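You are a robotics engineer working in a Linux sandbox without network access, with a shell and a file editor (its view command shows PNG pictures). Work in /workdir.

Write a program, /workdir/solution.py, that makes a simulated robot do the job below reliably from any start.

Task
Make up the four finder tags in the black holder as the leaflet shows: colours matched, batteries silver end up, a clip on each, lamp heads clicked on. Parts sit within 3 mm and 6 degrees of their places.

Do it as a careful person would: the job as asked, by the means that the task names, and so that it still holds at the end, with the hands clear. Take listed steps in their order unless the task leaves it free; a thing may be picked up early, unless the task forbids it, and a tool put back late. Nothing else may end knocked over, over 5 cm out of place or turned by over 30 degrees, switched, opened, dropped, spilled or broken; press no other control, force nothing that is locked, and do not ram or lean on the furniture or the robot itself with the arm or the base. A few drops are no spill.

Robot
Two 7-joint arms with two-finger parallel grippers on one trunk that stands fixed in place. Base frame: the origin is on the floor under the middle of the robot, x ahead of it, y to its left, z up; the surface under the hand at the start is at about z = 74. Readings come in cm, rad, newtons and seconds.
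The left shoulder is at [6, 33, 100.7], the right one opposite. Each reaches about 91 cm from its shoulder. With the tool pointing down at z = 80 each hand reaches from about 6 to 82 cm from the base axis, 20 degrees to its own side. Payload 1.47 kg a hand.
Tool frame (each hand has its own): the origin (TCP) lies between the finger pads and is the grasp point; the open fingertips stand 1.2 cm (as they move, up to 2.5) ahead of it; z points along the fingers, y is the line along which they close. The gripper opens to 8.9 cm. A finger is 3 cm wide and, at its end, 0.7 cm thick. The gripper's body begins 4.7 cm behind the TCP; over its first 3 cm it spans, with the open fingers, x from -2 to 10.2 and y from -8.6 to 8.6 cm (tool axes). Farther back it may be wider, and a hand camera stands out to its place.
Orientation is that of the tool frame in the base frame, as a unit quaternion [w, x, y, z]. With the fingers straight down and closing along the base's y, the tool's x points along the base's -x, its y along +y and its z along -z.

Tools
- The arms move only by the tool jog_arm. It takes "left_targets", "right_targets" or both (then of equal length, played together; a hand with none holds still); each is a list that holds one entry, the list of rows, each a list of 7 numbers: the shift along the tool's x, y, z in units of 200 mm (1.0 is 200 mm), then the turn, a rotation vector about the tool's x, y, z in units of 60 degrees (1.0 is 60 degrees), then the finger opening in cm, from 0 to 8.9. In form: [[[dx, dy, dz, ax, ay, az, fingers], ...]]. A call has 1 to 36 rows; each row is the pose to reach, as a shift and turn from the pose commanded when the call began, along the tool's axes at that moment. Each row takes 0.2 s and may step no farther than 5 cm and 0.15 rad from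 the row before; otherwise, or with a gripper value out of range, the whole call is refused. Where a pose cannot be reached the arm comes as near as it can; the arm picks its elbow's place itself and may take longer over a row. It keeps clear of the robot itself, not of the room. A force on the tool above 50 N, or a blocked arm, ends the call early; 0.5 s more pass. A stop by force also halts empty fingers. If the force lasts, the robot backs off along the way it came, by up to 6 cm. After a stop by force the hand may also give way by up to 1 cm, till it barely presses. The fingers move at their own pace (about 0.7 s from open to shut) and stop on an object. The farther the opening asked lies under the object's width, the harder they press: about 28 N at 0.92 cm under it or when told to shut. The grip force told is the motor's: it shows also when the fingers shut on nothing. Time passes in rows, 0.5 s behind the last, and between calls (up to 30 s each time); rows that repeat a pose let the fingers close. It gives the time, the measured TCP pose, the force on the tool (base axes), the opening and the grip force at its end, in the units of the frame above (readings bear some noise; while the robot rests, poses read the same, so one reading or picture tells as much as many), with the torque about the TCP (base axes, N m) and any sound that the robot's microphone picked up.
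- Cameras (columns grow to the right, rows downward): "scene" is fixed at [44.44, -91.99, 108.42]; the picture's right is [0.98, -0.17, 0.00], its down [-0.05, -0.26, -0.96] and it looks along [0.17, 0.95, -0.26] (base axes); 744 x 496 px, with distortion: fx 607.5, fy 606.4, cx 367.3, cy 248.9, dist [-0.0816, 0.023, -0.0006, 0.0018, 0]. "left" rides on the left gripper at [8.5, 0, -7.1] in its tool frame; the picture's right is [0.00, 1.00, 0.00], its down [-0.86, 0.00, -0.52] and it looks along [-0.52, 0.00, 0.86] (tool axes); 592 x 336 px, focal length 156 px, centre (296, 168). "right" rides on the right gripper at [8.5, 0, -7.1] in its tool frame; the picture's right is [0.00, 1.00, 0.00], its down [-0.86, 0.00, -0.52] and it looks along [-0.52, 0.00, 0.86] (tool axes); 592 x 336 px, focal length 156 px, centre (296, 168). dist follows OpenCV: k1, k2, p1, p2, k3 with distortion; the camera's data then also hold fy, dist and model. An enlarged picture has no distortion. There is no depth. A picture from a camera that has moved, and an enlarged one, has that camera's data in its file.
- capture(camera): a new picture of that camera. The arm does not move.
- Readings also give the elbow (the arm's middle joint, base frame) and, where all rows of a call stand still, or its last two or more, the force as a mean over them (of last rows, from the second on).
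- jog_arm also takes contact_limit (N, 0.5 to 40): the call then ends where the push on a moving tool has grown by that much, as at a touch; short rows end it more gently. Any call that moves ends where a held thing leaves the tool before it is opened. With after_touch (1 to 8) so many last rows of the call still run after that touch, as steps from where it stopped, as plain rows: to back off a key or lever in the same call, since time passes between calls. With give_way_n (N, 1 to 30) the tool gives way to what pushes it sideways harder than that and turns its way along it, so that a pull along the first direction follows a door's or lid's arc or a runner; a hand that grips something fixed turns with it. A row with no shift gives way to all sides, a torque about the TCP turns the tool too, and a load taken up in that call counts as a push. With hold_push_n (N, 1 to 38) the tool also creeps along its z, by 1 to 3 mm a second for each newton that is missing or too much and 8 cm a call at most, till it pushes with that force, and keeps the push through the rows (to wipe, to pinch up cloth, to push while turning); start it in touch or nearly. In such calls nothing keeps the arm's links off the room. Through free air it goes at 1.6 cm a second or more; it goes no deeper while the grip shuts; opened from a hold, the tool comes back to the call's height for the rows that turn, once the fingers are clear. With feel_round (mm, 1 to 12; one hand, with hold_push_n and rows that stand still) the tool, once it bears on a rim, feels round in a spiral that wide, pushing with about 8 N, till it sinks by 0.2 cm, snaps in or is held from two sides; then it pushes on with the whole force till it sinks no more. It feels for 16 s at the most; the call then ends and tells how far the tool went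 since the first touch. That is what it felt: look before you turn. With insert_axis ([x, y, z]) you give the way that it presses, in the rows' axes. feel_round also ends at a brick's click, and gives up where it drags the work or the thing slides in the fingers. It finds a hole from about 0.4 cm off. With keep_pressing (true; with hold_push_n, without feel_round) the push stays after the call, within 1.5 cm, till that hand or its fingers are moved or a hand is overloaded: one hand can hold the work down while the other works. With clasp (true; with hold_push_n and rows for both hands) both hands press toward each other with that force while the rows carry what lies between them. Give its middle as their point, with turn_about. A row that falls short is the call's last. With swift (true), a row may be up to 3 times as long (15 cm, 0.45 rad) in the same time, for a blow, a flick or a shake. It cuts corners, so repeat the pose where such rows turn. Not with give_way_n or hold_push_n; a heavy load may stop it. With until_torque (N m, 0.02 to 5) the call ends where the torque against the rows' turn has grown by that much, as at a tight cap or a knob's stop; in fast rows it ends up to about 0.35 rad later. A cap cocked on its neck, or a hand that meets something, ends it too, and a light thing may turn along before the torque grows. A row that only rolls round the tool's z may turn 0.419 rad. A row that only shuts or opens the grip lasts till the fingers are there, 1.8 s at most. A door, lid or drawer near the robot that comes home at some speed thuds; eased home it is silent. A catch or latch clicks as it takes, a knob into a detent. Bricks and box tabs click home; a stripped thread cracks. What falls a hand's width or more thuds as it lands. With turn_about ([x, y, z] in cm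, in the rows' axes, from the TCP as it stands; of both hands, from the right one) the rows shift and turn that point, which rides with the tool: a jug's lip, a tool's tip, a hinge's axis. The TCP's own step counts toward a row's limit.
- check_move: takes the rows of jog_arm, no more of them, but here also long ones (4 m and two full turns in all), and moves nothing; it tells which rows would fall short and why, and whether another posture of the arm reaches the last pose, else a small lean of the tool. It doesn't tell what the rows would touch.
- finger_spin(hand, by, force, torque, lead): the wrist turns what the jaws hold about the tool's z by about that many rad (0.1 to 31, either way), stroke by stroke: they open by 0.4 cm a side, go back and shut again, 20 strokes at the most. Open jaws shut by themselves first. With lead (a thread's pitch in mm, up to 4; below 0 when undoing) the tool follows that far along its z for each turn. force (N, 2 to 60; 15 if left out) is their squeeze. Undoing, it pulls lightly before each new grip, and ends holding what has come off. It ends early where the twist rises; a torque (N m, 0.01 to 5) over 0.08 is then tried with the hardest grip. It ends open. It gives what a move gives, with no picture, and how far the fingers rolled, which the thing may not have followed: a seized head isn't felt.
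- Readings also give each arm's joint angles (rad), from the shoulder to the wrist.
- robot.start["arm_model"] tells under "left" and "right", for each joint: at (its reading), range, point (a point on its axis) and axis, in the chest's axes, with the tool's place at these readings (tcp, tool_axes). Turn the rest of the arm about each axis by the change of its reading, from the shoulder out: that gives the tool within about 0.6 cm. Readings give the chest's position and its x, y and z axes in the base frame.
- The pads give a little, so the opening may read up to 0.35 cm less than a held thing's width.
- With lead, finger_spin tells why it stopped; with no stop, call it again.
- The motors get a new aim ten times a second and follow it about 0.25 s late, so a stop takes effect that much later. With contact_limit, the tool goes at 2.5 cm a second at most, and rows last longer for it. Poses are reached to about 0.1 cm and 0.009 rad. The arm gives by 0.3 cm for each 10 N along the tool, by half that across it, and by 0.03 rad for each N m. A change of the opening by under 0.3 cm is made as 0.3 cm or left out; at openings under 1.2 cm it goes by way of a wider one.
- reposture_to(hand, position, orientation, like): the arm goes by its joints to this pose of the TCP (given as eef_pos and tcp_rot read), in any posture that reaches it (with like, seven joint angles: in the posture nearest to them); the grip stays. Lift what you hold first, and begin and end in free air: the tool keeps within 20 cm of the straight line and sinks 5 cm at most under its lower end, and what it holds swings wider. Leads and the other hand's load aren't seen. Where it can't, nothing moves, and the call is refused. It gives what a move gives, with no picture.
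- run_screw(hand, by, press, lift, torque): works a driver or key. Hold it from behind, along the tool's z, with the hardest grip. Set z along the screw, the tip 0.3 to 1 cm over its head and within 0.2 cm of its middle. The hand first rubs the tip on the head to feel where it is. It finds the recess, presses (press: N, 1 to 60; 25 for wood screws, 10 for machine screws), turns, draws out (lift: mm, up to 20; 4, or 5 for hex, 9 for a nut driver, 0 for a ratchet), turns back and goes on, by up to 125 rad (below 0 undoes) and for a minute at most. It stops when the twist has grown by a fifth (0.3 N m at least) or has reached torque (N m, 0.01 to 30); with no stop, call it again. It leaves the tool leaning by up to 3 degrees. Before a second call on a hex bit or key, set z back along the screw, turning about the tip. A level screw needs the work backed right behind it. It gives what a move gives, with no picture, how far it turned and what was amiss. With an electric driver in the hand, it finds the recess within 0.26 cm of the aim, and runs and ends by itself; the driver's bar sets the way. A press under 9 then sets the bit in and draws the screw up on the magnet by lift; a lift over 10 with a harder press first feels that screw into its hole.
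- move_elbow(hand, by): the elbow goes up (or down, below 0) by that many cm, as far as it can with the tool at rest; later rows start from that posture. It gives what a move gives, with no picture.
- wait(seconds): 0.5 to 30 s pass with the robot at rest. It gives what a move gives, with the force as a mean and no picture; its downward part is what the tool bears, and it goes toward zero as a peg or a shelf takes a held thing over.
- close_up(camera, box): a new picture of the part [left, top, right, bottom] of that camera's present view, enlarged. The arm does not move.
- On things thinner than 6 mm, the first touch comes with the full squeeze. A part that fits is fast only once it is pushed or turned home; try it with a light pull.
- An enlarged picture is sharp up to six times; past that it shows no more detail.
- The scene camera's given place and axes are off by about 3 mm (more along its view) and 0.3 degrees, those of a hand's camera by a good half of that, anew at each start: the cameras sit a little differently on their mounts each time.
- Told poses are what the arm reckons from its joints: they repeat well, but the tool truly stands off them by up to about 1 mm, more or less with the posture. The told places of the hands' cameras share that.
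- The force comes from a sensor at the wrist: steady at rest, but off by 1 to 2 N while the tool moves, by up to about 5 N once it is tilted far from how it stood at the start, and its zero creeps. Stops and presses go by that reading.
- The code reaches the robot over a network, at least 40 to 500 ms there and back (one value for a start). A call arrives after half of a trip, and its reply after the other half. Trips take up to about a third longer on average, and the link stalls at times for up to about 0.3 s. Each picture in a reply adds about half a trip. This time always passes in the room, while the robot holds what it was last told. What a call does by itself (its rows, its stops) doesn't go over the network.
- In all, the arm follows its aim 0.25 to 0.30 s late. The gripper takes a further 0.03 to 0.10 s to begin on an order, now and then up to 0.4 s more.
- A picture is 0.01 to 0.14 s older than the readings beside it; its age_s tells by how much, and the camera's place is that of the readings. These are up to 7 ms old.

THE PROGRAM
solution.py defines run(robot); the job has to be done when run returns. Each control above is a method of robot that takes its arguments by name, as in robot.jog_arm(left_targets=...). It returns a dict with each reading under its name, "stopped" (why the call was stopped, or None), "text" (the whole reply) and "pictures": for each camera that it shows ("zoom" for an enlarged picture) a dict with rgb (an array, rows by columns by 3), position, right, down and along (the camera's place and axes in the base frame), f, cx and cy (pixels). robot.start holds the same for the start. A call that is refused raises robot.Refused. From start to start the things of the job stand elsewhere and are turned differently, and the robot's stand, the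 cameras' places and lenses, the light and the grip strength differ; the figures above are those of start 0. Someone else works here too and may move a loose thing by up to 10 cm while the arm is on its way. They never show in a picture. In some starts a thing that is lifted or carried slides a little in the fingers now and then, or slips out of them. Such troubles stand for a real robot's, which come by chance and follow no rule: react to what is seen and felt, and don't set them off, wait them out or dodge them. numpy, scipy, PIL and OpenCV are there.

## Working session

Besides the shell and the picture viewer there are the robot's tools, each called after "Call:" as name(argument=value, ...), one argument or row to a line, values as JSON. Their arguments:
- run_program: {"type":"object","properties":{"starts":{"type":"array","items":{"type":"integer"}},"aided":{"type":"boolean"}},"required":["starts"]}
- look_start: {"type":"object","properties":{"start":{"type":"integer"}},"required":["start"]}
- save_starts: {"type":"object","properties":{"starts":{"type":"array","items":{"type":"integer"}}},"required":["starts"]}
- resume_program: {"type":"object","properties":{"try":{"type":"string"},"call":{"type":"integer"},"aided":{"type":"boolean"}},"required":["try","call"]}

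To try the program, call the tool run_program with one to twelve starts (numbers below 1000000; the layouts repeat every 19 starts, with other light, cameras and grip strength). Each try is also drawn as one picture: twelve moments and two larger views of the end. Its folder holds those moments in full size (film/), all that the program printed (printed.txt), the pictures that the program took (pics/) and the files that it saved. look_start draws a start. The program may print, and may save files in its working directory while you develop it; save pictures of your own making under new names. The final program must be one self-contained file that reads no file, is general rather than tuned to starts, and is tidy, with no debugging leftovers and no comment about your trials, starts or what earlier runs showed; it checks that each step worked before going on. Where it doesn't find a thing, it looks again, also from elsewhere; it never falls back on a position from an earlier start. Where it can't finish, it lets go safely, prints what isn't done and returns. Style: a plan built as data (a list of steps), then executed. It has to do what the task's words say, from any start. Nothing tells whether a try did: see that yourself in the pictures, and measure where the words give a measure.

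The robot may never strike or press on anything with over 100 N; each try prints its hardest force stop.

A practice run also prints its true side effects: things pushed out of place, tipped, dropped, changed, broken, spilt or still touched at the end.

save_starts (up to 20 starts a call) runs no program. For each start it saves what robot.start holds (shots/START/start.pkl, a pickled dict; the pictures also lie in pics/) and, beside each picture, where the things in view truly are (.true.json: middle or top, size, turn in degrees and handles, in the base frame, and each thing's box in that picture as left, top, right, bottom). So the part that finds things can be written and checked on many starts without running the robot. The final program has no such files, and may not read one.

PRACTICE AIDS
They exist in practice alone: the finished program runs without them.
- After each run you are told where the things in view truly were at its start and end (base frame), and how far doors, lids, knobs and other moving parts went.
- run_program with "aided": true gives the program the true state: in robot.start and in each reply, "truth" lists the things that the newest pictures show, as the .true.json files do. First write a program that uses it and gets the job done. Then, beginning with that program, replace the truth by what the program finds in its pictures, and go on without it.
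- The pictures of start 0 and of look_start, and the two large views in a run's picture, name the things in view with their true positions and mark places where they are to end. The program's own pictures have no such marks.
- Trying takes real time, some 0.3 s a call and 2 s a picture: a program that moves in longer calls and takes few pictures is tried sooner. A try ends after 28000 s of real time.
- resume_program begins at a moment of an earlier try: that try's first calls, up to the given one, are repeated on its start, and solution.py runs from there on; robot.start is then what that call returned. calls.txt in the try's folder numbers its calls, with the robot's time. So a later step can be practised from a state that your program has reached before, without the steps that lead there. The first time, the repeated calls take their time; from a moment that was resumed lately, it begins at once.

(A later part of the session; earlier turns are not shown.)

```bash
cd /workdir && cat src/d_vision.py
```

```text
# ---------------------------------------------------------------- pictures

PAINTS = ("table", "grey", "dark", "wood") + COLOURS
HUES = {"wood": (0.14, -0.15), "red": (0.82, 0.05), "yellow": (0.11, -0.9), "green": (-0.62, -0.33),
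        "blue": (-0.4, 0.6)}
LOOKALIKES = {"grey": {"dark": 0.5}, "dark": {"grey": 0.3}, "silver": {"grey": 1, "dark": 0.6, "table": -0.2}}
USUAL_TINT = np.array([0.03, -0.11])
Fit = namedtuple("Fit", "at support count")


def log_colours(rgb, blur):
    """Red over green, blue over green and brightness, all as logarithms."""
    logs = np.log(cv2.GaussianBlur(rgb.astype(np.float32), (0, 0), blur) + 8)
    return logs[..., 0] - logs[..., 1], logs[..., 2] - logs[..., 1], logs.mean(axis=2)


def paint_values(paint, other):
    """What each paint in a picture says for this one, allowing for shade, sheen and mirroring."""
    values = {"table": -1, paint: 1, **LOOKALIKES.get(paint, {})}
    return np.array([values.get(name, other) for name in PAINTS], np.float32)


def disc(radius, cell):
    return cv2.getStructuringElement(cv2.MORPH_ELLIPSE, (2 * int(round(radius / cell)) + 1,) * 2)


def in_the_way(eye, middle, radius, things):
    """The things that may hide something from an eye."""
    distance = np.linalg.norm(middle - eye)
    line = (middle - eye) / distance
    offsets = [thing.middle - eye for thing in things]
    return [thing for thing, offset in zip(things, offsets)
            if np.linalg.norm(offset - np.clip(offset @ line, 0, distance) * line) < radius + thing.shape.radius]


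def unhidden(eye, points, things):
    distance = np.linalg.norm(points - eye, axis=1)
    rays = (points - eye) / distance[:, None]
    seen = np.ones(len(points), bool)
    for thing in things:
        seen &= thing.shape.hit(apply(inverse(thing.at), eye), rays @ thing.at[:3, :3]) > distance - 0.15
    return seen


class View:
    """A picture from a hand's camera, with the poses of the camera and the tool."""

    def __init__(self, picture, mount, opening, tint):
        axes = np.column_stack([picture[name] for name in ("right", "down", "along")])
        self.tool = pose(picture["position"], Rotation.from_matrix(axes).as_matrix()) @ inverse(MOUNT)
        self.camera = self.tool @ mount
        self.eye = self.camera[:3, 3]
        self.rgb, self.focal = picture["rgb"], picture["f"]
        self.centre = np.array([picture["cx"], picture["cy"]]) - 0.5
        self.size = np.array(self.rgb.shape[1::-1])
        self.opening, self.tint = opening, tint
        self.hand = Thing("hand", hand_shape(round(opening, 1)), at=self.tool)
        self.layers = {}

    def project(self, points):
        local = (np.asarray(points) - self.eye) @ self.camera[:3, :3]
        depth = np.maximum(local[..., 2:], 0.3)
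        return local[..., :2] / depth * self.focal + self.centre, depth[..., 0]

    def shows(self, pixels, border=3):
        return np.all((pixels > border) & (pixels < self.size - 1 - border), axis=-1)

    def scale(self, point):
        """Pixels to the cm at a point."""
        return self.focal / float(self.project(point)[1])

    def cover(self, thing, grow=0):
        """The pixels that a thing covers."""
        mask = np.zeros(self.rgb.shape[:2], np.uint8)
        for solid in thing.shape.solids:
            pixels, depth = self.project(apply(thing.at, solid.corners()))
            if depth.min() > 0.3:
                cv2.fillConvexPoly(mask, cv2.convexHull(np.round(pixels).astype(np.int32)), 1)
        return cv2.dilate(mask, np.ones((2 * grow + 1,) * 2, np.uint8)) > 0

    def blind(self):
        return self.cover(self.hand, grow=2)

    def tint_at(self, points):
        """The commonest bright colour at these points of the table."""
        pixels = self.project(points)[0]
        x, y = pixels[self.shows(pixels)].astype(int).T
        red, blue, level = (layer[y, x] for layer in log_colours(self.rgb, 2.0))
        colours = np.column_stack([red, blue])[level > np.log(80)]
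        tint = np.median(colours, axis=0) if len(colours) else USUAL_TINT
        for radius in (0.1, 0.06, 0.04):
            near = colours[np.linalg.norm(colours - tint, axis=1) < radius]
            tint = np.median(near, axis=0) if len(near) else tint
        return tint

    def paints(self):
        """The paint of each pixel, as an index into PAINTS."""
        red, blue, level = log_colours(self.rgb, 0.6 + self.focal / 700)
        red, blue = red - self.tint[0], blue - self.tint[1]
        bare = level[(np.hypot(red, blue) < 0.04) & (level > np.log(70))]
        shade = level - (np.percentile(bare, 70) if len(bare) > 2000 else np.log(150))
        paints = np.where(blue - 0.4 * red > 0.045, PAINTS.index("grey"), PAINTS.index("table"))
        paints[shade < np.where(paints == PAINTS.index("grey"), -0.55, -0.9)] = PAINTS.index("dark")
        best = np.zeros_like(red)
        for name, hue in HUES.items():
            strength = np.hypot(*hue)
            along = (red * hue[0] + blue * hue[1]) / strength
            match = along / (np.hypot(red, blue) + 1e-6)
            found = (along > 0.5 * strength) & (match > 0.85) & (match > best)
            if name == "wood":
                found &= shade > -1.1
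            paints[found], best[found] = PAINTS.index(name), match[found]
        return paints.astype(np.uint8)

    def evidence(self, paint, known=()):
        """For each pixel: 1 where it has this paint, -1 on the bare table, near 0 on other things."""
        image = paint_values(paint, -0.25)[self.paints]
        for thing in known:
            own = [paint_values(thing.paint(name), 0).argmax() for name, _ in thing.shape.probes]
            if np.any(paint_values(paint, 0)[own] > 0):
                grow = int(0.1 * min(self.scale(thing.middle), 100)) + 1
                image[self.cover(thing, grow) & np.isin(self.paints, own)] = -0.1
        image[self.blind] = 0
        return image

    def plan(self, image, corner, cell, counts):
        """An image laid onto a level grid that begins at a corner; rows run along y."""
        lens = np.array([[self.focal, 0, self.centre[0]], [0, self.focal, self.centre[1]], [0, 0, 1]])
        matrix = lens @ self.camera[:3, :3].T @ np.column_stack([cell * EX, cell * EY, corner - self.eye])
        return cv2.warpPerspective(image, matrix, tuple(map(int, counts[:2])),
                                   flags=cv2.INTER_LINEAR | cv2.WARP_INVERSE_MAP)

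    def layer(self, level):
        """Brightness and colour, blurred for edges of a given coarseness, and the grain of their slopes."""
        if level not in self.layers:
            r, g, b = cv2.split(cv2.GaussianBlur(self.rgb.astype(np.float32), (0, 0), 0.7 * 2 ** level))
            layer = np.dstack([(r + g + b) / 3, 1.2 * (r - g), 1.2 * (b - (r + g) / 2)])
            step = 2 ** level
            grain = np.median(np.linalg.norm(layer[::4, step:] - layer[::4, :-step], axis=2))
            self.layers[level] = layer, grain
        return self.layers[level]

    def edges_near(self, pixels, normals, doubt):
        """Offsets along the normals at which edges lie, and how clear each one is (0 to 1)."""
        level = int(np.clip(np.log2(doubt / 2.5), 0, 2))
        layer, grain = self.layer(level)
        step = 0.5 * 2 ** level
        count = int(2.5 * doubt / step) + 5
        offsets = np.arange(-count, count + 1) * step
        profile = 0
        for aside in (-3, 0, 3):
            spots = pixels[:, None] + offsets[:, None] * normals[:, None] \
                + aside * step * (normals[:, ::-1] * (1, -1))[:, None]
            profile = profile + cv2.remap(layer, spots.astype(np.float32), None, cv2.INTER_CUBIC,
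                                          borderMode=cv2.BORDER_REPLICATE) / 3
        slope = np.linalg.norm(profile[:, 2:] - profile[:, :-2], axis=2)
        a, b, c = slope[:, :-2], slope[:, 1:-1], slope[:, 2:]
        clear = np.clip((b - 1.5 * grain) / (3 * grain + 4), 0, 1) * ((b > a) & (b >= c))
        return offsets[2:-2] + np.clip(0.5 * (a - c) / np.minimum(a - 2 * b + c, -1e-6), -1, 1) * step, clear


# ---------------------------------------------------------------- fitting a shape to edges

def edge_equations(view, shape, at, base, pivot, hiders, doubt):
    """How the shape's edges move in a picture with its pose, and where edges lie near them."""
    placed = base @ at
    points, directions = shape.edges(apply(inverse(placed), view.eye))
    points, directions = apply(placed, points), directions @ placed[:3, :3].T
    pixels, depth = view.project(points)
    seen = view.shows(pixels) & unhidden(view.eye, points, hiders)
    if seen.sum() < 4:
        return None
    points, directions, pixels, depth = points[seen], directions[seen], pixels[seen], depth[seen]
    along = view.project(points + 0.01 * directions)[0] - pixels
    normals = unit(along[:, ::-1] * (1, -1))
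    outward = np.sum(normals * (pixels - view.centre), axis=1) / view.focal
    slope = np.column_stack([normals, -outward]) * (view.focal / depth)[:, None]
    pull = slope @ view.camera[:3, :3].T @ base[:3, :3]
    jacobian = np.hstack([pull, np.cross(apply(inverse(base), points) - pivot, pull)])
    share = np.minimum(np.linalg.norm(along, axis=1) * 100 * shape.spacing / 4, 1)
    return (jacobian, slope[:, :2], share) + view.edges_near(pixels, normals, doubt)


def fit(shapes, views, start, spread, reach, others, held=False, pivot=None):
    """Move a shape (one for each view) from start till its edges lie on those in the pictures.

    The pose is in the tool's frame if held.  spread is how far it is expected to be off start,
    along and about that frame's axes; reach is how far edges are looked for at first.
    The hand and the others may hide it; with others None nothing does.
    """
    bases = [view.tool if held else np.eye(4) for view in views]
    middle = apply(start, shapes[0].middle)
    pivot = middle if pivot is None else pivot
    hiders = [[] if others is None else
              in_the_way(view.eye, apply(base, middle), shapes[0].radius + reach, others) + [view.hand]
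              for view, base in zip(views, bases)]
    scales = [view.scale(apply(base, middle)) for view, base in zip(views, bases)]
    slack = 0.04 if len(views) > 1 and not held else 1e-4
    prior = 1 / np.r_[spread, np.full(2 * len(views), slack)] ** 2
    state, at, support, count = np.zeros(len(prior)), start, 0.0, 0.0
    rounds = int(np.log(max(reach * max(scales) / 1.2, 1)) / np.log(1.6)) + 3
    for k in range(rounds):
        blocks = []
        for i, view in enumerate(views):
            doubt = max(reach * scales[i] / 1.6 ** k, 1.2)
            found = edge_equations(view, shapes[i], at, bases[i], pivot + state[:3], hiders[i], doubt)
            if found:
                jacobian = np.zeros((len(found[0]), len(state)))
                jacobian[:, :6], jacobian[:, 6 + 2 * i:8 + 2 * i] = found[:2]
                blocks.append((jacobian, doubt) + found[2:])
        if not blocks:
            return Fit(start, 0.0, 0.0)
        linear = np.r_[state[:6], np.zeros(len(state) - 6)]
        for _ in range(4):
            normal, right, support, count = np.diag(prior), -prior * linear, 0.0, 0.0
            for jacobian, doubt, share, offsets, clear in blocks:
                misses = offsets - (jacobian @ (state - linear))[:, None]
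                votes = clear * np.exp(-0.5 * (misses / doubt) ** 2)
                best = np.arange(len(votes)), votes.argmax(axis=1)
                weight = share * votes[best] / (1 + (misses[best] / (0.6 * doubt)) ** 2) / doubt ** 2
                normal = normal + jacobian.T @ (jacobian * weight[:, None])
                right = right + jacobian.T @ (weight * offsets[best])
                support, count = support + share @ votes[best], count + share.sum()
            state = linear + np.linalg.solve(normal, right)
        at = shifted(turned_about(start, pivot, state[3:6]), state[:3])
    return Fit(at, support / count, count)


# ---------------------------------------------------------------- searching for a thing

ON_TABLE = (1, 1, 0.08, 0.02, 0.02, 0.5)
ANYHOW = (1, 1, 0.6, 0.4, 0.4, 0.5)
IN_FINGERS = (0.12, 0.05, 0.12, 0.03, 0.05, 0.04)
SLID = (0.4, 0.05, 0.4, 0.06, 0.2, 0.06)
CLEAR_FIT, FAIR_FIT = 0.75, 0.55


def paint_volume(views, paint, known, corner, cell, counts, ground):
    """The mean evidence for a paint over the views, on a grid (z, y, x); only the table's top counts."""
    total, weight = np.zeros((2, *counts[::-1]), np.float32)
    for view in views:
        image = np.dstack([view.evidence(paint, known), ~view.blind]).astype(np.float32)
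        for k in range(counts[2]):
            evidence, seen = cv2.split(view.plan(image, corner + k * cell * EZ, cell, counts))
            total[k] += evidence
            weight[k] += seen
    if ground:
        grid = corner[:2] + cell * np.dstack(np.meshgrid(np.arange(counts[0]), np.arange(counts[1])))
        total[:, ~ground.top[ground.cells(grid)]] = -0.25
    return total / np.maximum(weight, min(len(views), 1.4))


def candidates(thing, views, rests, low, high, cell, known, peaks=1, ground=None):
    """Poses at which the thing's paints fit best: rests, shifted by anything from low to high."""
    shape = thing.shape
    groups = [(thing.paint(name), points, False) for name, points in shape.probes] \
        + [(thing.paint(name), points, True) for name, points in shape.margins]
    cells = [np.round(np.array([apply(rest, points) for rest in rests]) / cell).astype(int) for _, points, _ in groups]
    first = np.min([c.min(axis=(0, 1)) for c in cells], axis=0)
    last = np.max([c.max(axis=(0, 1)) for c in cells], axis=0)
    span = np.round((high - low) / cell).astype(int) + 1
    volumes = {paint: paint_volume(views, paint, known, low + first * cell, cell, span + last - first, ground)
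               for paint in {group[0] for group in groups}}
    inner, outer = (sum(len(points) for _, points, flag in groups if flag == margin) for margin in (False, True))
    windows = [np.lib.stride_tricks.sliding_window_view(
        np.maximum(volumes[paint], 0) * (-0.7 / outer) if margin else volumes[paint] / inner, span[::-1])
        for paint, _, margin in groups]
    found = []
    for i, rest in enumerate(rests):
        scores = sum(window[tuple((c[i] - first).T[::-1])].sum(axis=0) for window, c in zip(windows, cells))
        for _ in range(peaks):
            z, y, x = np.unravel_index(scores.argmax(), scores.shape)
            if scores[z, y, x] < 0.05:
                break
            found.append((float(scores[z, y, x]), shifted(rest, low + cell * np.array([x, y, z]))))
            clear = int(2.5 / cell)
            scores[:, max(y - clear, 0):y + clear, max(x - clear, 0):x + clear] = -1
    return sorted(found, key=lambda item: -item[0])


def agreement(thing, at, views, known):
    """How well the paints in the pictures fit the thing at a pose (up to 1), and at how many points.

    Pale parts mirror the table, so its paint speaks for them where the table itself can't show.
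    """
    inside, outside = [], [0.0]
    itself = Thing(thing.name, thing.shape, at=at)
    for view in views:
        far = itself.middle + 25 * unit(itself.middle - view.eye)
        hiders = in_the_way(view.eye, far, thing.shape.radius + 3, known) + [view.hand]
        for groups, values in ((thing.shape.probes, inside), (thing.shape.margins, outside)):
            for name, points in groups:
                points = apply(at, points)
                pixels = view.project(points)[0]
                seen = view.shows(pixels) & unhidden(view.eye, points, hiders)
                x, y = np.round(pixels[seen]).astype(int).T
                paints, beyond = view.paints[y, x], points[seen] + 25 * unit(points[seen] - view.eye)
                said = paint_values(thing.paint(name), 0)[paints]
                if values is outside:
                    said = said[unhidden(view.eye, beyond, [itself] + hiders)] == 1
                elif name in ("grey", "silver"):
                    said[(paints == PAINTS.index("table")) & ~unhidden(view.eye, beyond, hiders)] = 0.7
                values += list(said)
    return (np.sum(inside) / (len(inside) + 4) - 0.7 * np.mean(outside)), len(inside)


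def shape_gap(shape, a, b):
    """Distance and angle between two poses of a shape, given its symmetry."""
    turned = angle_between(a[:3, 2], b[:3, 2]) if shape in ROUND else gap(a, b)[1]
    return np.linalg.norm(apply(a, shape.middle) - apply(b, shape.middle)), turned


def same_pose(shape, a, b, distance, angle):
    return bool(np.all(np.less(shape_gap(shape, a, b), (distance, angle))))


def judge(thing, views, start, spread, reach, known):
    """Fit a thing from start; returns the quality of the fit (0 to 1) and the pose."""
    found = fit([thing.shape] * len(views), views, start, spread, reach, known)
    paints = agreement(thing, found.at, views, known)[0]
    thing.last = (found.support, paints, found.count)  #dev
    return float(np.sqrt(found.support * found.count / (found.count + 3) * max(paints, 0))), found.at


def best_fit(thing, views, starts, spread, reach, known):
    """The quality and the pose of the best of the fits from several starts."""
    return max((judge(thing, views, start, spread, reach, known) for start in starts), key=lambda item: item[0])


def fit_closely(thing, view, spread, known):
    """A fit to a hair.  Rims that lie close together mislead a single fit, so it starts from all round."""
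    steps = np.arange(-2, 3) * 0.11
    fits = [fit([thing.shape], [view], shifted(thing.at, shift), spread, 0.07, known)
            for shift in lattice(steps, steps, [0]) if np.linalg.norm(shift) < 0.3]
    return max(fits, key=lambda found: found.support - 0.25 * shape_gap(thing.shape, found.at, thing.at)[0])


def slides(shape, view, held, count=36):
    """The poses that a held part may have slid to between the pads, as far as blurred edges tell."""
    pivot, steps = apply(held, RING_HEIGHT / 2 * EZ if shape is CLIP else shape.middle), np.arange(-11, 12) * 0.1
    layer, grain = view.layer(2)
    slopes = np.stack(np.gradient(layer, axis=(1, 0)), axis=2) * 4
    poses, scores = [], []
    for spin, swing in itertools.product(np.arange(-30, 31, 15) if shape is CLIP else [0], range(-28, 29, 4)):
        at = turned_about(held @ pose(rotation=turn(EZ * spin * DEG)), pivot, EY * swing * DEG)
        placed = view.tool @ at
        points, directions = (column[::2] for column in shape.edges(apply(inverse(placed), view.eye)))
        points, directions = apply(placed, points), directions @ placed[:3, :3].T
        along = view.project(points + 0.01 * directions)[0] - view.project(points)[0]
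        share = np.linalg.norm(along, axis=1) * unhidden(view.eye, points, [view.hand])
        shifts = lattice(steps, [0], steps)
        pixels = view.project(points + (shifts @ view.tool[:3, :3].T)[:, None])[0]
        x, y = np.moveaxis(np.clip(pixels + 0.5, 0, view.size - 1).astype(int), 2, 0)
        across = np.einsum("spkc,pk->spc", slopes[y, x], unit(along[:, ::-1] * (1, -1)))
        clear = np.clip(np.linalg.norm(across, axis=2) / (3 * grain + 6), 0, 1)
        scores += list(clear @ share / (share.sum() + 1e-6) - 0.04 * np.linalg.norm(shifts, axis=1) - 0.001 * abs(swing))
        poses += [(at, shift) for shift in shifts]
    found = []
    for k in np.argsort(scores)[::-1][:1000]:
        at = shifted(*poses[k])
        if len(found) < count and not any(same_pose(shape, at, other, 0.25, 7 * DEG) for other in found):
            found.append(at)
    return found


def fit_held(shape, view, held, known, thorough):
    """Fit a part in the fingers; if thorough, also where it may have slid to."""
    def merit(found):
        return found.support - np.dot(shape_gap(shape, found.at, held), (0.05, 0.1))

    best = fit([shape], [view], held, IN_FINGERS, 0.2, known, held=True)
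    if thorough or best.support < 0.5:
        slid = max((fit([shape], [view], start, SLID, 0.2, known, held=True) for start in slides(shape, view, held)),
                   key=merit)
        best = slid if merit(slid) > best.support + 0.04 else best
    return best


def search(thing, views, rests, low, high, cell, spread, known, tries=6):
    """The quality and the pose of a thing's best fit in a region."""
    best, tried = (0.0, None), []
    for score, at in candidates(thing, views, rests, np.array(low), np.array(high), cell, known):
        if len(tried) == tries or score < 0.4 * best[0]:
            break
        if not any(same_pose(thing.shape, at, other, 1.0, 1.0 / thing.shape.radius) for other in tried):
            tried.append(at)
            result = judge(thing, views, at, spread, cell, known)
            if DEV.get("verbose"): note("     try", score, result[0], np.array(thing.last), result[1])  #dev
            best = max(best, result, key=lambda item: item[0])
    return best


def all_rests(shape, table, step):
    return [shifted(at, table * EZ) for rest in RESTS[shape] for at in headings(shape, rest, step)]


def all_leanings(shape, table):
    """Poses in every orientation, with the lowest point on the table."""
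    heights = np.linspace(-1, 1, 92)[1:-1]
    downs = [np.sqrt(1 - z * z) * heading(2.4 * k) + z * EZ for k, z in enumerate(heights)]
    if shape is not CLIP:
        downs = [(-np.sin(angle), 0, np.cos(angle)) for angle in np.arange(0, 181, 15) * DEG]
    return [shifted(at, table * EZ) for down in downs for at in headings(shape, resting(shape, down), 20 * DEG)]


def pin_down(thing, views, spot, table, known, radius=1.8):
    """The quality and pose of a part near a spot, however it lies."""
    low, high = np.r_[spot[:2] - radius, 0], np.r_[spot[:2] + radius, 0]
    views = [view for view in views if view.shows(view.project(np.r_[spot[:2], table + 1.5])[0], -10)]
    if not views:
        return 0.0, None
    best = search(thing, views, all_rests(thing.shape, table, 15 * DEG), low, high, 0.2, ON_TABLE, known, tries=4)
    if best[0] < CLEAR_FIT:
        quality, at = search(thing, views, all_leanings(thing.shape, table), low, high + 2.7 * EZ, 0.3, ANYHOW, known)
        best = max(best, (quality - 0.03, at), key=lambda item: item[0])
    return best


def spots_of(thing, views, low, high, level, ground, known):
    """Places in a region where a part may lie on a level, the likeliest first."""
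    spots = []
    for _, at in candidates(thing, views, all_rests(thing.shape, level, 30 * DEG),
                            np.r_[low[:2], 0], np.r_[high[:2], 0], 0.35, known, peaks=12, ground=ground):
        spot = apply(at, thing.shape.middle)
        if all(np.linalg.norm((spot - other)[:2]) > 2.2 for other in spots):
            spots.append(spot)
    return spots
```

```bash
cd /workdir && cat src/e_arm.py src/f_planner.py
```

```text
# ---------------------------------------------------------------- the arms

class Trouble(Exception):
    """A step did not go as planned."""


class FellShort(Trouble):
    """An arm did not reach a pose from the posture that it was in."""


class OutOfReach(Trouble):
    """No arm gets to a place."""


class Chain:
    """An arm's joints, to foresee its posture at a tool pose."""

    def __init__(self, start, side):
        model = start["arm_model"][side]
        chest = pose(start["chest position"], np.transpose(start["chest axes"]))
        self.zero = np.array(model["at"])
        self.points = apply(chest, model["point"])
        self.axes = unit(np.array(model["axis"]) @ chest[:3, :3].T)
        self.tool = chest @ pose(model["tcp"], Rotation.from_matrix(np.transpose(model["tool_axes"])).as_matrix())

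    def forward(self, joints):
        """Tool poses, and points and axes of the joints, for rows of joint angles."""
        moved = np.tile(np.eye(4), (len(joints), 1, 1))
        points, axes = [], []
        for point, axis, angles in zip(self.points, self.axes, (joints - self.zero).T):
            points.append(moved[:, :3, :3] @ point + moved[:, :3, 3])
            axes.append(moved[:, :3, :3] @ axis)
            moved[:, :3, :3] = moved[:, :3, :3] @ Rotation.from_rotvec(np.outer(angles, axis)).as_matrix()
            moved[:, :3, 3] = points[-1] - moved[:, :3, :3] @ point
        return moved @ self.tool, np.stack(points, axis=1), np.stack(axes, axis=1)

    def solve(self, targets):
        """Elbow-up joint angles for tool poses, and how awkward each posture is (inf: out of reach)."""
        wrists = targets[:, :3, 3] - 24 * targets[:, :3, 2] - self.points[0]
        joints = np.tile([0, 0.3, 0, 1.8, 0, 1.3, 0], (len(targets), 1))
        joints[:, 0] = np.arctan2(wrists[:, 1], wrists[:, 0]) * np.sign(self.axes[0, 2])
        freedom = np.array([1, 1, 0.15, 1, 1, 1, 1])
        for k in range(24):
            tools, points, axes = self.forward(joints)
            turns = turn_vector(targets[:, :3, :3] @ tools[:, :3, :3].transpose(0, 2, 1))
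            if k < 2:
                joints[:, 6] += np.sum(turns * axes[:, 6], axis=1)
                continue
            error = np.hstack([(targets[:, :3, 3] - tools[:, :3, 3]) / 30, turns])
            rates = np.concatenate([np.cross(axes, tools[:, None, :3, 3] - points) / 30, axes], axis=2)
            rates = rates * freedom[:, None]
            normal = rates.transpose(0, 2, 1) @ rates + 2e-3 * np.eye(6)
            steps = (rates @ np.linalg.solve(normal, error[..., None]))[..., 0] * freedom
            joints += steps / np.maximum(np.abs(steps).max(axis=1, keepdims=True) / 0.3, 1)
        joints[:, 6] = (joints[:, 6] + np.pi) % (2 * np.pi) - np.pi
        margins = np.column_stack([joints[:, 3] - 0.75, 2.95 - joints[:, 3], 2.75 - np.abs(joints[:, 6]),
                                   joints[:, 5] - 0.15, 2.9 - joints[:, 5], 2.2 - np.abs(joints[:, 4])])
        cost = np.sum(np.clip(1 - margins / 0.4, 0, None) ** 2, axis=1) + 0.05 * joints[:, 6] ** 2
        reached = (np.linalg.norm(error, axis=1) < 0.01) & (margins.min(axis=1) > -0.12)
        return joints, np.where(reached, cost + 6 * (margins.min(axis=1) < 0), np.inf)


class Arm:
    """One arm with its gripper and camera."""

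    def __init__(self, robot, side):
        self.robot, self.side = robot, side
        self.outward = EY if side == "left" else -EY
        self.chain = Chain(robot.start, side)
        self.width = WIDEST
        self.mount, self.calibrated = MOUNT, False
        self.tint = USUAL_TINT
        self.offset, self.snapped = np.zeros(3), False
        self.read(robot.start)
        self.first_view = View(robot.start["pictures"][side], MOUNT, self.opening, self.tint)
        self.offset = apply(inverse(self.tool), self.first_view.tool[:3, 3])
        self.read(robot.start)

    def read(self, reply, sent=None):
        """Take in the readings.  Rows count from the commanded pose, which the tool misses by a hair."""
        reading = {key[len(self.side) + 1:]: value for key, value in reply.items() if key.startswith(self.side)}
        turned = Rotation.from_quat(np.roll(reading["tcp_rot"], -1)).as_matrix()
        self.tool = pose(reading["eef_pos"], turned) @ pose(self.offset)
        self.aim = self.tool
        if sent is not None and not reply["stopped"] and gap(sent, self.tool)[0] < 0.2:
            self.aim = between(sent, self.tool, 0.3)
        self.joints = np.array(reading["joint angles"])
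        self.opening = reading["opening"]
        self.force = np.array(reading.get("mean force", reading["contact_force"]))
        self.stopped = reply["stopped"]
        self.snapped |= "snap" in reply["text"]

    def rows(self, poses):
        steps = [inverse(self.aim) @ target for target in poses]
        return [[[*map(float, step[:3, 3] / 20), *map(float, turn_vector(step[:3, :3]) / (60 * DEG)),
                  float(self.width)] for step in steps]]

    def follow(self, poses, **options):
        """Play poses as rows; returns why the arm stopped early, or None."""
        while poses:
            count = next((k for k, target in enumerate(poses[:36]) if gap(self.tool, target)[1] > 2.4), 36)
            sent, poses = poses[:count], poses[count:]
            self.read(self.robot.jog_arm(**{self.side + "_targets": self.rows(sent)}, **options), sent[-1])
            if self.stopped or (poses and gap(self.tool, sent[-1])[0] > 1):
                return self.stopped or "it fell short"
        return None

    def line(self, waypoints, pace):
        return self.line_from(self.aim, waypoints, pace)

    @staticmethod
    def line_from(start, waypoints, pace):
        """Poses from start through waypoints, at most pace cm apart."""
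        stops = [start, *waypoints]
        gaps = np.array([gap(a, b) for a, b in zip(stops, stops[1:])])
        ends = np.cumsum(np.maximum(gaps[:, 0] / pace, gaps[:, 1] / min(0.11, pace / 10)) + 1e-6)
        poses = []
        for way in np.linspace(0, ends[-1], int(ends[-1]) + 2)[1:]:
            k = min(np.searchsorted(ends, way), len(ends) - 1)
            begun = ends[k - 1] if k else 0
            poses.append(between(stops[k], stops[k + 1], (way - begun) / (ends[k] - begun)))
        return poses

    def go(self, *waypoints, pace=3.0, loosely=False):
        """Move through waypoints in free air; loosely means that it may end short of the last."""
        stopped = self.follow(self.line(waypoints, pace) + [waypoints[-1]])
        distance, angle = gap(self.tool, waypoints[-1])
        if self.stopped:
            raise Trouble(f"the {self.side} arm was stopped: {stopped}")
        if not loosely and (distance > 0.4 or angle > 2 * DEG):
            raise FellShort(f"the {self.side} arm fell short")

    def nudge(self, shift, pace=0.4, **options):
        return self.follow(self.line([shifted(self.aim, shift)], pace), **options)

    def align(self, target, axis):
        """Go to a pose, and creep till the tool is within a hair of it across an axis."""
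        self.go(target, pace=0.4)
        for hair in (0.03, 0.04, 0.05, 0.06, 0.07):
            error = np.cross(np.cross(axis, (target - self.tool)[:3, 3]), axis)
            if np.linalg.norm(error) < hair:
                return
            self.nudge(error)

    def set_fingers(self, width):
        self.width = float(np.clip(width, 0, WIDEST))
        self.follow([self.aim] * 2)

    def reposture(self, target):
        joints = self.chain.solve(target[None])[0][0]
        told = target @ pose(-self.offset)
        self.read(self.robot.reposture_to(
            hand=self.side, position=told[:3, 3].tolist(), like=joints.tolist(),
            orientation=np.roll(Rotation.from_matrix(told[:3, :3]).as_quat(), 1).tolist()))

    def view(self, points=None):
        """A picture: the whole view, or one enlarged as far as it still holds the points."""
        if points is None:
            picture = self.robot.capture(camera=self.side)["pictures"][self.side]
        else:
            wide = self.first_view
            pixels = wide.project(apply(wide.camera @ inverse(self.tool @ self.mount), points))[0]
            low, high = np.clip(pixels.min(axis=0), 0, wide.size), np.clip(pixels.max(axis=0), 0, wide.size)
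            half = wide.size / 2 * np.clip(np.max((high - low) / wide.size), 1 / 6, 0.9)
            middle = np.clip((low + high) / 2, half, wide.size - half)
            box = np.r_[middle - half, middle + half].tolist()
            picture = self.robot.close_up(camera=self.side, box=box)["pictures"]["zoom"]
        view = View(picture, self.mount, self.opening, self.tint)
        keep(view, picture, self)  #dev
        return view

    def calibrate(self):
        """Find how the camera truly sits on the hand, from where it sees the fingertips."""
        views = []
        for width, sides in ((WIDEST, [(-1,), (1,)]), (2.4, [(-1, 1)])):
            self.set_fingers(width)
            for both in sides:
                tips = lattice([-2, 2], np.outer(both, width / 2 + np.array([-0.5, 1.3])).ravel(),
                               tip_reach(width) + np.array([-1.6, 0.4]))
                views.append(self.view(apply(self.tool, tips)))
        found = fit([finger_marks(view.opening) for view in views], views, np.eye(4),
                    (0.2,) * 3 + (0.003,) * 3, 0.2, None, held=True, pivot=MOUNT[:3, 3])
        note("calibrate", self.side, found.at[:3, 3], turn_vector(found.at[:3, :3]), found.support)  #dev
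        if found.support > 0.5:
            self.mount, self.calibrated = inverse(found.at) @ self.mount, True


# ---------------------------------------------------------------- room to move

CELL = 0.1
ROOMS = (0.1, 0.22, 0.4, 0.7)
ROOM_COSTS = np.array([np.inf, 3.0, 1.2, 0.3, 0.0])


class Ground:
    """The table as seen from above: where it is bare, and how high other people's things may stand."""

    def __init__(self, holder):
        self.level = holder.at[2, 3]
        self.corner = holder.at[:3, 3] - (45, 55, 0)
        self.counts, self.charted = (800, 1200), False
        self.top, self.bare = np.zeros((2, *self.counts[::-1]), bool)
        self.clutter = np.zeros(self.counts[::-1], np.float32)

    def cells(self, points):
        index = np.round((points[..., :2] - self.corner[:2]) / CELL).astype(np.int32)
        return np.clip(index[..., 1], 0, self.counts[1] - 1), np.clip(index[..., 0], 0, self.counts[0] - 1)

    def raster(self, things):
        heights = np.zeros_like(self.clutter)
        for thing in things:
            points = thing.points
            np.maximum.at(heights, self.cells(points), points[:, 2] - self.level)
        return heights

    def room(self, things):
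        """For each cell, how far it is from these things and from all that is not bare table."""
        free = self.bare & (self.raster(things) == 0)
        return cv2.distanceTransform(free.astype(np.uint8), cv2.DIST_L2, 5) * CELL

    def chart(self, views, things):
        """Pale clutter may slope up as the leaflet does; any other is taken as a tall box too."""
        seen, bare, pale = (np.zeros_like(self.clutter) for _ in range(3))
        for view in views:
            clear = ~view.blind & ~np.any([view.cover(thing, 1) for thing in things], axis=0)
            for total, image in ((seen, clear), (bare, clear & (view.paints == PAINTS.index("table"))),
                                 (pale, clear & (view.paints == PAINTS.index("grey")))):
                total += view.plan(image.astype(np.float32), self.corner, CELL, self.counts)
        under = cv2.dilate(self.raster(things), disc(0.8, CELL)) > 0
        self.bare = (bare > 0.45 * np.maximum(seen, 1)) | under
        top = cv2.morphologyEx(self.bare.astype(np.uint8), cv2.MORPH_OPEN, disc(1.5, CELL))
        top = cv2.morphologyEx(top, cv2.MORPH_CLOSE, disc(2.0, CELL))
        labels = cv2.connectedComponents(top)[1]
        self.top = top = labels == labels[self.cells(things[0].middle)]
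        self.bare &= top
        boxes = cv2.morphologyEx((~top & (seen > 0.5) & (pale + bare < 0.3 * seen)).astype(np.uint8),
                                 cv2.MORPH_OPEN, disc(1.2, CELL))
        inside = cv2.distanceTransform((~top).astype(np.uint8), cv2.DIST_L2, 5) * CELL
        self.clutter = np.maximum(np.minimum(1.5 * inside, 22), 8.5 * boxes).astype(np.float32)
        self.clutter[:, :np.flatnonzero(top.sum(axis=0) > 200)[0] + 10] = 0
        self.charted = True
        keep_ground(self)  #dev


class Terrain:
    """The heights of all things on the table, widened by several margins."""

    def __init__(self, ground, things):
        self.ground = ground
        heights = ground.raster(things)
        widened = [cv2.dilate(heights, disc(room, CELL)) for room in ROOMS]
        self.layers = [np.where(layer > 0, layer + room, 0.06 + 0.25 * room) for layer, room in zip(widened, ROOMS)]
        self.wide = np.maximum(cv2.dilate(widened[-1], disc(0.8, CELL)), cv2.dilate(ground.clutter, disc(0.5, CELL)))

    def placed(self, tools, points):
        world = points @ tools[:, :3, :3].transpose(0, 2, 1).astype(np.float32) + tools[:, None, :3, 3]
        return self.ground.cells(world), world[..., 2] - self.ground.level

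    def cost(self, tools, points):
        """How cramped it is for points of the tool's frame to come straight down to each tool pose."""
        costs = []
        for k in range(0, len(tools), 100):
            cells, heights = self.placed(tools[k:k + 100], points)
            room = np.sum([np.all(heights > layer[cells], axis=1) for layer in self.layers], axis=0)
            into = np.max(self.ground.clutter[cells] - heights, axis=1)
            costs.append(ROOM_COSTS[room] + np.where(into > 0, 10 + 3 * into, np.clip(into + 1.5, 0, None) ** 2))
        return np.concatenate(costs)

    def lift(self, tools, points, unknown=0):
        """By how much each tool pose must rise to pass well over everything, and over unknown things so high."""
        cells, heights = self.placed(tools, points)
        return np.max(np.maximum(self.wide[cells], unknown) - heights, axis=1) + 1.2


# ---------------------------------------------------------------- grips

Grip = namedtuple("Grip", "part width cost rough", defaults=(False,))
Kind = namedtuple("Kind", "name shape grips mouth overhang play touch")
Move = namedtuple("Move", "cost arm part tool grip slack goals")
Push = namedtuple("Push", "cost arm part tool shift")
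SLACKS = {0.9: 0.0, 0.45: 1.2}
CLIP_LEANS = np.arange(-168, 181, 15)


def grip_at(lean, spin, anchor, across, depth, width):
    """The part's pose in the tool's frame, when its anchor lies between the pads, depth behind the tips.

    At lean 0 the tool points down the part's axis; a positive lean turns the camera toward its top.
    """
    rotation = turn(EZ * spin) @ frame(-EZ, -EX) @ turn(EY * lean)
    return inverse(pose(anchor - rotation @ (across, 0, tip_reach(width) - depth), rotation))


def bite(part, width, line):
    """How much of a contact line lies well on the pads."""
    points = apply(part, np.linspace(*line, 41))
    behind = tip_reach(width) - points[:, 2]
    on_pads = (np.abs(points[:, 0]) < PAD_HALF_WIDTH - 0.12) & (behind > 0.25) & (behind < PAD_LENGTH)
    return on_pads.mean() * np.linalg.norm(line[1] - line[0])


def lean_cost(lean):
    """Aiming is surest where the camera looks nearly down the part's axis."""
    return float(np.clip(abs(lean - 45 * DEG) / (45 * DEG) - 0.4, 0, 1.5) ** 2)


def round_grips(width, ends, heights, depths, least, enough):
    grips = []
    for lean, height, depth in itertools.product(np.arange(-170, 181, 10) * DEG, heights, depths):
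        part = grip_at(lean, 0, height * EZ, 0, depth, width)
        held = bite(part, width, np.outer(ends, EZ))
        if held >= least:
            grips.append(Grip(part, width, 2 * max(1 - held / enough, 0) + lean_cost(lean)))
    return grips


def ring_grips():
    """A clip's ring has twelve flats: it sits firmly on these, and may roll off a corner."""
    holds = [(lean, across, depth) for lean in CLIP_LEANS
             for across, depth in ((0, 0.6), (0, 0.85), (0.7, 0.7), (-0.7, 0.7), (0, 1.1))]
    holds += [(lean, across, 0.22) for lean in (0, 180) for across in (0, 0.7, -0.7)]
    holds += [(lean, across, 0.6) for lean in CLIP_LEANS if 60 < abs(lean) < 120 for across in (1.05, -1.05)]
    grips = []
    spins = {0: 1.4, 15: 0, -15: 0, 30: 1.6, -30: 1.6, 55: 1.8, -55: 1.8, 90: 1.4}
    for (angle, askew), half in itertools.product(spins.items(), (0, 180)):
        spin = (angle + half) * DEG
        closing = heading(spin + 90 * DEG)
        extent = CLIP.points @ closing
        width, anchor = np.ptp(extent), RING_HEIGHT / 2 * EZ + closing * (extent.max() + extent.min()) / 2
        for lean, across, depth in holds:
            cost = askew + lean_cost(lean * DEG) + abs(depth - 0.85) + abs(across)
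            part = grip_at(lean * DEG, spin, anchor, across, depth, width)
            grips.append(Grip(part, round(width, 2), cost, rough=abs(across) > 1))
    return grips


def pinches(closing, width, faces):
    """Grips on two flat faces of a clip, given by points midway between them, where the rest leaves room."""
    anchor, grips = faces.mean(axis=0), []
    rest = CLIP.points[np.abs((CLIP.points - anchor) @ closing) > width / 2 + 0.02]
    for angle, side in itertools.product(np.arange(0, 360, 15) * DEG, (1, -1)):
        rotation = frame(side * closing)[:, [1, 2, 0]] @ turn(EY * angle)
        (x, _, z), (rest_x, _, rest_z) = ((faces - anchor) @ rotation).T, ((rest - anchor) @ rotation).T
        for across in np.arange(-7, 8) * 0.3:
            on_pads = np.abs(x - across) < PAD_HALF_WIDTH - 0.12
            deepest = rest_z[np.abs(rest_x - across) < PAD_HALF_WIDTH + 0.25].min(initial=z.max()) - 0.15
            for tip in np.arange(deepest, z.min(), -0.35):
                held = np.mean(on_pads & (z < tip - 0.2))
                if held > 0.12:
                    tool = pose(anchor + rotation @ (across, 0, tip - tip_reach(width)), rotation)
                    grips.append(Grip(inverse(tool), width, 5 - 3 * min(held, 0.4), rough=True))
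    return grips


def clip_grips():
    return (ring_grips() + pinches(EZ, RING_HEIGHT, rings(1.11, [RING_HEIGHT / 2], 48))
            + pinches(EY, 0.97, lattice([1.45], [0], np.linspace(-2.3, 0.6, 30))))


def end_grips(length, depth):
    """Grips from end to end, to free a lying part that has no room at its sides."""
    rotation = np.column_stack([-EY, EZ, -EX])
    tools = [pose(length / 2 * EZ - rotation @ (across, 0, tip_reach(length) - depth), rotation)
             for across in (-1.15, -0.6, 0, 0.6, 1.15)]
    return [Grip(inverse(tool), length, 4, rough=True) for tool in tools]


# A part meets the rim of its seat when it is mouth short of where it is let go, and is clear of the
# seat overhang higher up.  It goes in if it is off by no more than play, and is lowered with touch N.
BARRELS = Kind("barrel", BARREL, end_grips(BARREL_TOP, 0.7)
               + round_grips(2.18, (0.1, BARREL_SHOULDER), (2.5, 3.3, 4.0, 4.6), (0.4, 0.8, 1.2), 1.2, 2.0),
               mouth=HOLDER_TOP - HOLE_FLOOR, overhang=0, play=0.15, touch=8)
BATTERIES = Kind("battery", BATTERY, end_grips(BATTERY_TOP, 0.33)
                 + round_grips(1.0, (0, 4.25), (2.2, 3.4, 3.8, 4.2), (0.33, 0.55, 0.8), 0.6, 1.2),
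                 mouth=1.8, overhang=0, play=0.11, touch=4)
CLIPS = Kind("clip", CLIP, clip_grips(), mouth=BARREL_TOP - BARREL_SHOULDER, overhang=1.2, play=0.07, touch=2.5)
HEADS = Kind("lamp head", HEAD, end_grips(HEAD_TOP, 0.7)
             + round_grips(2.55, (0, 3.39), (1.5, 2.0, 2.5, 3.0), (0.2, 0.45, 0.7, 1.0), 1.3, 2.4),
             mouth=BARREL_TOP - BARREL_SHOULDER - RING_HEIGHT, overhang=0.8, play=0.1, touch=4)
KINDS = {kind.shape: kind for kind in (BARRELS, BATTERIES, CLIPS, HEADS)}


def spun(shape, at, step=15):
    """The poses that a part of this shape looks the same in."""
    if shape is CLIP:
        return at[None]
    at = pose(at[:3, 3], frame(at[:3, 2], EZ if abs(at[2, 2]) < 0.9 else EX))
    return np.array([at @ pose(rotation=turn(EZ * angle)) for angle in np.arange(0, 360, step) * DEG])


def slant_cost(tools):
    """Tools are best kept near upright, with the fingers closing level."""
    tilt, roll = np.arccos(np.clip(-tools[:, 2, 2], -1, 1)), np.abs(np.arcsin(np.clip(tools[:, 2, 1], -1, 1)))
    cost = 0.5 * (tilt / (50 * DEG)) ** 3 + (roll / (12 * DEG)) ** 2 + 3 * (tilt > 82 * DEG)
    return np.where((tilt < 97 * DEG) & (roll < 35 * DEG), cost, np.inf)


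def pick_options(part, terrain, arms, breadth):
    """The ways to take a part, as moves that have no goals yet; the cheapest first."""
    grips = KINDS[part.shape].grips
    poses = spun(part.shape, part.at)
    tools = (poses[None] @ np.array([inverse(grip.part) for grip in grips])[:, None]).reshape(-1, 4, 4)
    which = np.repeat(np.arange(len(grips)), len(poses))
    slant = slant_cost(tools)
    costs = slant + np.array([grip.cost for grip in grips])[which]
    widths = np.array([grip.width for grip in grips])[which]
    tips = tools[:, 2, 3] + tools[:, 2, 2] * tip_reach(widths) - 1.6 * np.abs(tools[:, 2, 0])
    usable = np.flatnonzero((slant < 4.5) & (tips > terrain.ground.level + 0.08))
    usable = usable[np.argsort(costs[usable])[:breadth]]
    cramped, slacks = np.full(len(tools), np.inf), np.zeros(len(tools))
    for width, (slack, extra) in itertools.product(set(widths[usable]), SLACKS.items()):
        some = usable[(widths[usable] == width) & (cramped[usable] > extra)]
        if len(some):
            cost = terrain.cost(tools[some], hand_points(round(width + slack, 1))) + extra
            slacks[some] = np.where(cost < cramped[some], slack, slacks[some])
            cramped[some] = np.minimum(cost, cramped[some])
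    usable = usable[np.isfinite(cramped[usable])]
    moves = {}
    for arm, extra in arms.items() if len(usable) else ():
        raised = tools[usable] + pose(5 * EZ) - np.eye(4)
        totals = costs[usable] + cramped[usable] + arm.chain.solve(raised)[1] + extra
        for i, total in sorted(zip(usable, totals), key=lambda item: item[1]):
            if np.isfinite(total):
                moves.setdefault((arm, which[i]), Move(total, arm, part, tools[i], grips[which[i]], slacks[i], None))
    return sorted(moves.values(), key=lambda move: move.cost)


def best_setting(arm, held, width, goals, terrain, inertia=0.0):
    """Cost and index of the goal pose to which an arm brings a part best, held as it is.

    inertia is the cost of turning the tool by a rad from how it stands.
    """
    tools = goals @ inverse(held)
    costs = slant_cost(tools)
    if inertia:
        costs += inertia * np.array([gap(tool, arm.tool)[1] for tool in tools])
    for stage in (lambda some: arm.chain.solve(some + pose(3 * EZ) - np.eye(4))[1],
                  lambda some: terrain.cost(some, hand_points(round(width + 0.8, 1))),
                  lambda some: 0.3 * terrain.cost(some, hand_points(round(width, 1)))):
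        usable = np.isfinite(costs)
        if usable.any():
            costs[usable] += stage(tools[usable])
    return float(costs.min()), int(costs.argmin())


def best_move(options, goals, terrain, limit=np.inf):
    """The cheapest of the options, counting in what it costs to bring the part to one of the goals."""
    best, barred = None, set()
    for move in options:
        if move.cost >= limit:
            break
        key = move.arm, tuple(np.round(move.grip.part[:3, :3], 2).ravel())
        tools = goals @ inverse(move.grip.part)
        if key in barred or move.cost + slant_cost(tools).min() >= limit:
            continue
        cost = move.cost + best_setting(move.arm, move.grip.part, move.grip.width, goals, terrain)[0]
        if cost < limit:
            best, limit = move._replace(cost=cost, goals=goals), cost
        elif not np.isfinite(cost) and not np.isfinite(move.arm.chain.solve(tools)[1] + slant_cost(tools)).any():
            barred.add(key)
    return best


def slideways(part, others, ground):
    """The shifts by which a part can be slid to where there is more room, each with its cost."""
    heights, room, points = ground.raster(others), ground.room(others), part.points
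    lengths = np.arange(0, 8.1, 0.5)
    for way in map(heading, np.arange(0, 360, 15) * DEG):
        swept = points + lengths[:, None, None] * way
        hits = np.sum(heights[ground.cells(swept)] > swept[..., 2] - ground.level + 0.1, axis=1)
        rooms = np.minimum(room[ground.cells(swept)].min(axis=1), 2.2)
        costs = np.where(np.minimum.accumulate(hits <= hits[0]), 2 * (2.2 - rooms) + 0.2 * lengths, np.inf)
        rolling = 6 * np.linalg.norm(np.cross(way, part.at[:3, 2])) if part.shape in ROUND else 0
        if rooms[costs.argmin()] > rooms[0] + 0.6:
            yield lengths[costs.argmin()] * way, costs.min() + rolling


def best_push(part, others, ground, arms):
    """The cheapest way to push a part into the open with the shut fingertips, or None."""
    pushes, level = [], ground.level + 0.25 + tip_reach(0)
    for shift, cost in slideways(part, others, ground):
        way = unit(shift)
        rear = np.min((part.points - part.middle) @ way)
        for quarter, side, space in itertools.product(range(4), (0, 0.35, -0.35, 0.7, -0.7), (0.3, 1.0)):
            half_depth, half_width = (0.72, 1.6) if quarter % 2 else (1.6, 0.72)
            spot = part.middle + (rear - half_depth - space) * way + side * half_width * np.cross(EZ, way)
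            tool = pose(np.r_[spot[:2], level], turn(EZ * quarter * 90 * DEG) @ frame(-EZ, way))
            pushes.append(Push(cost + 2 * abs(side) + 1 / half_width, None, part, tool, shift + space * way))
    if not pushes:
        return None
    before, beside = Terrain(ground, others + [part]), Terrain(ground, others)
    starts = np.array([push.tool for push in pushes])
    costs = np.array([push.cost for push in pushes]) + before.cost(starts, hand_points(0))
    for share in np.linspace(0.2, 1, 5):
        ends = np.array([shifted(push.tool, share * push.shift) for push in pushes])
        costs += 0.4 * beside.cost(ends, hand_points(0))
    totals = np.array([costs + extra + np.maximum(arm.chain.solve(starts + pose(5 * EZ) - np.eye(4))[1],
                                                  arm.chain.solve(ends)[1]) for arm, extra in arms.items()])
    side, best = np.unravel_index(totals.argmin(), totals.shape)
    return pushes[best]._replace(cost=totals.min(), arm=list(arms)[side]) if np.isfinite(totals.min()) else None
```

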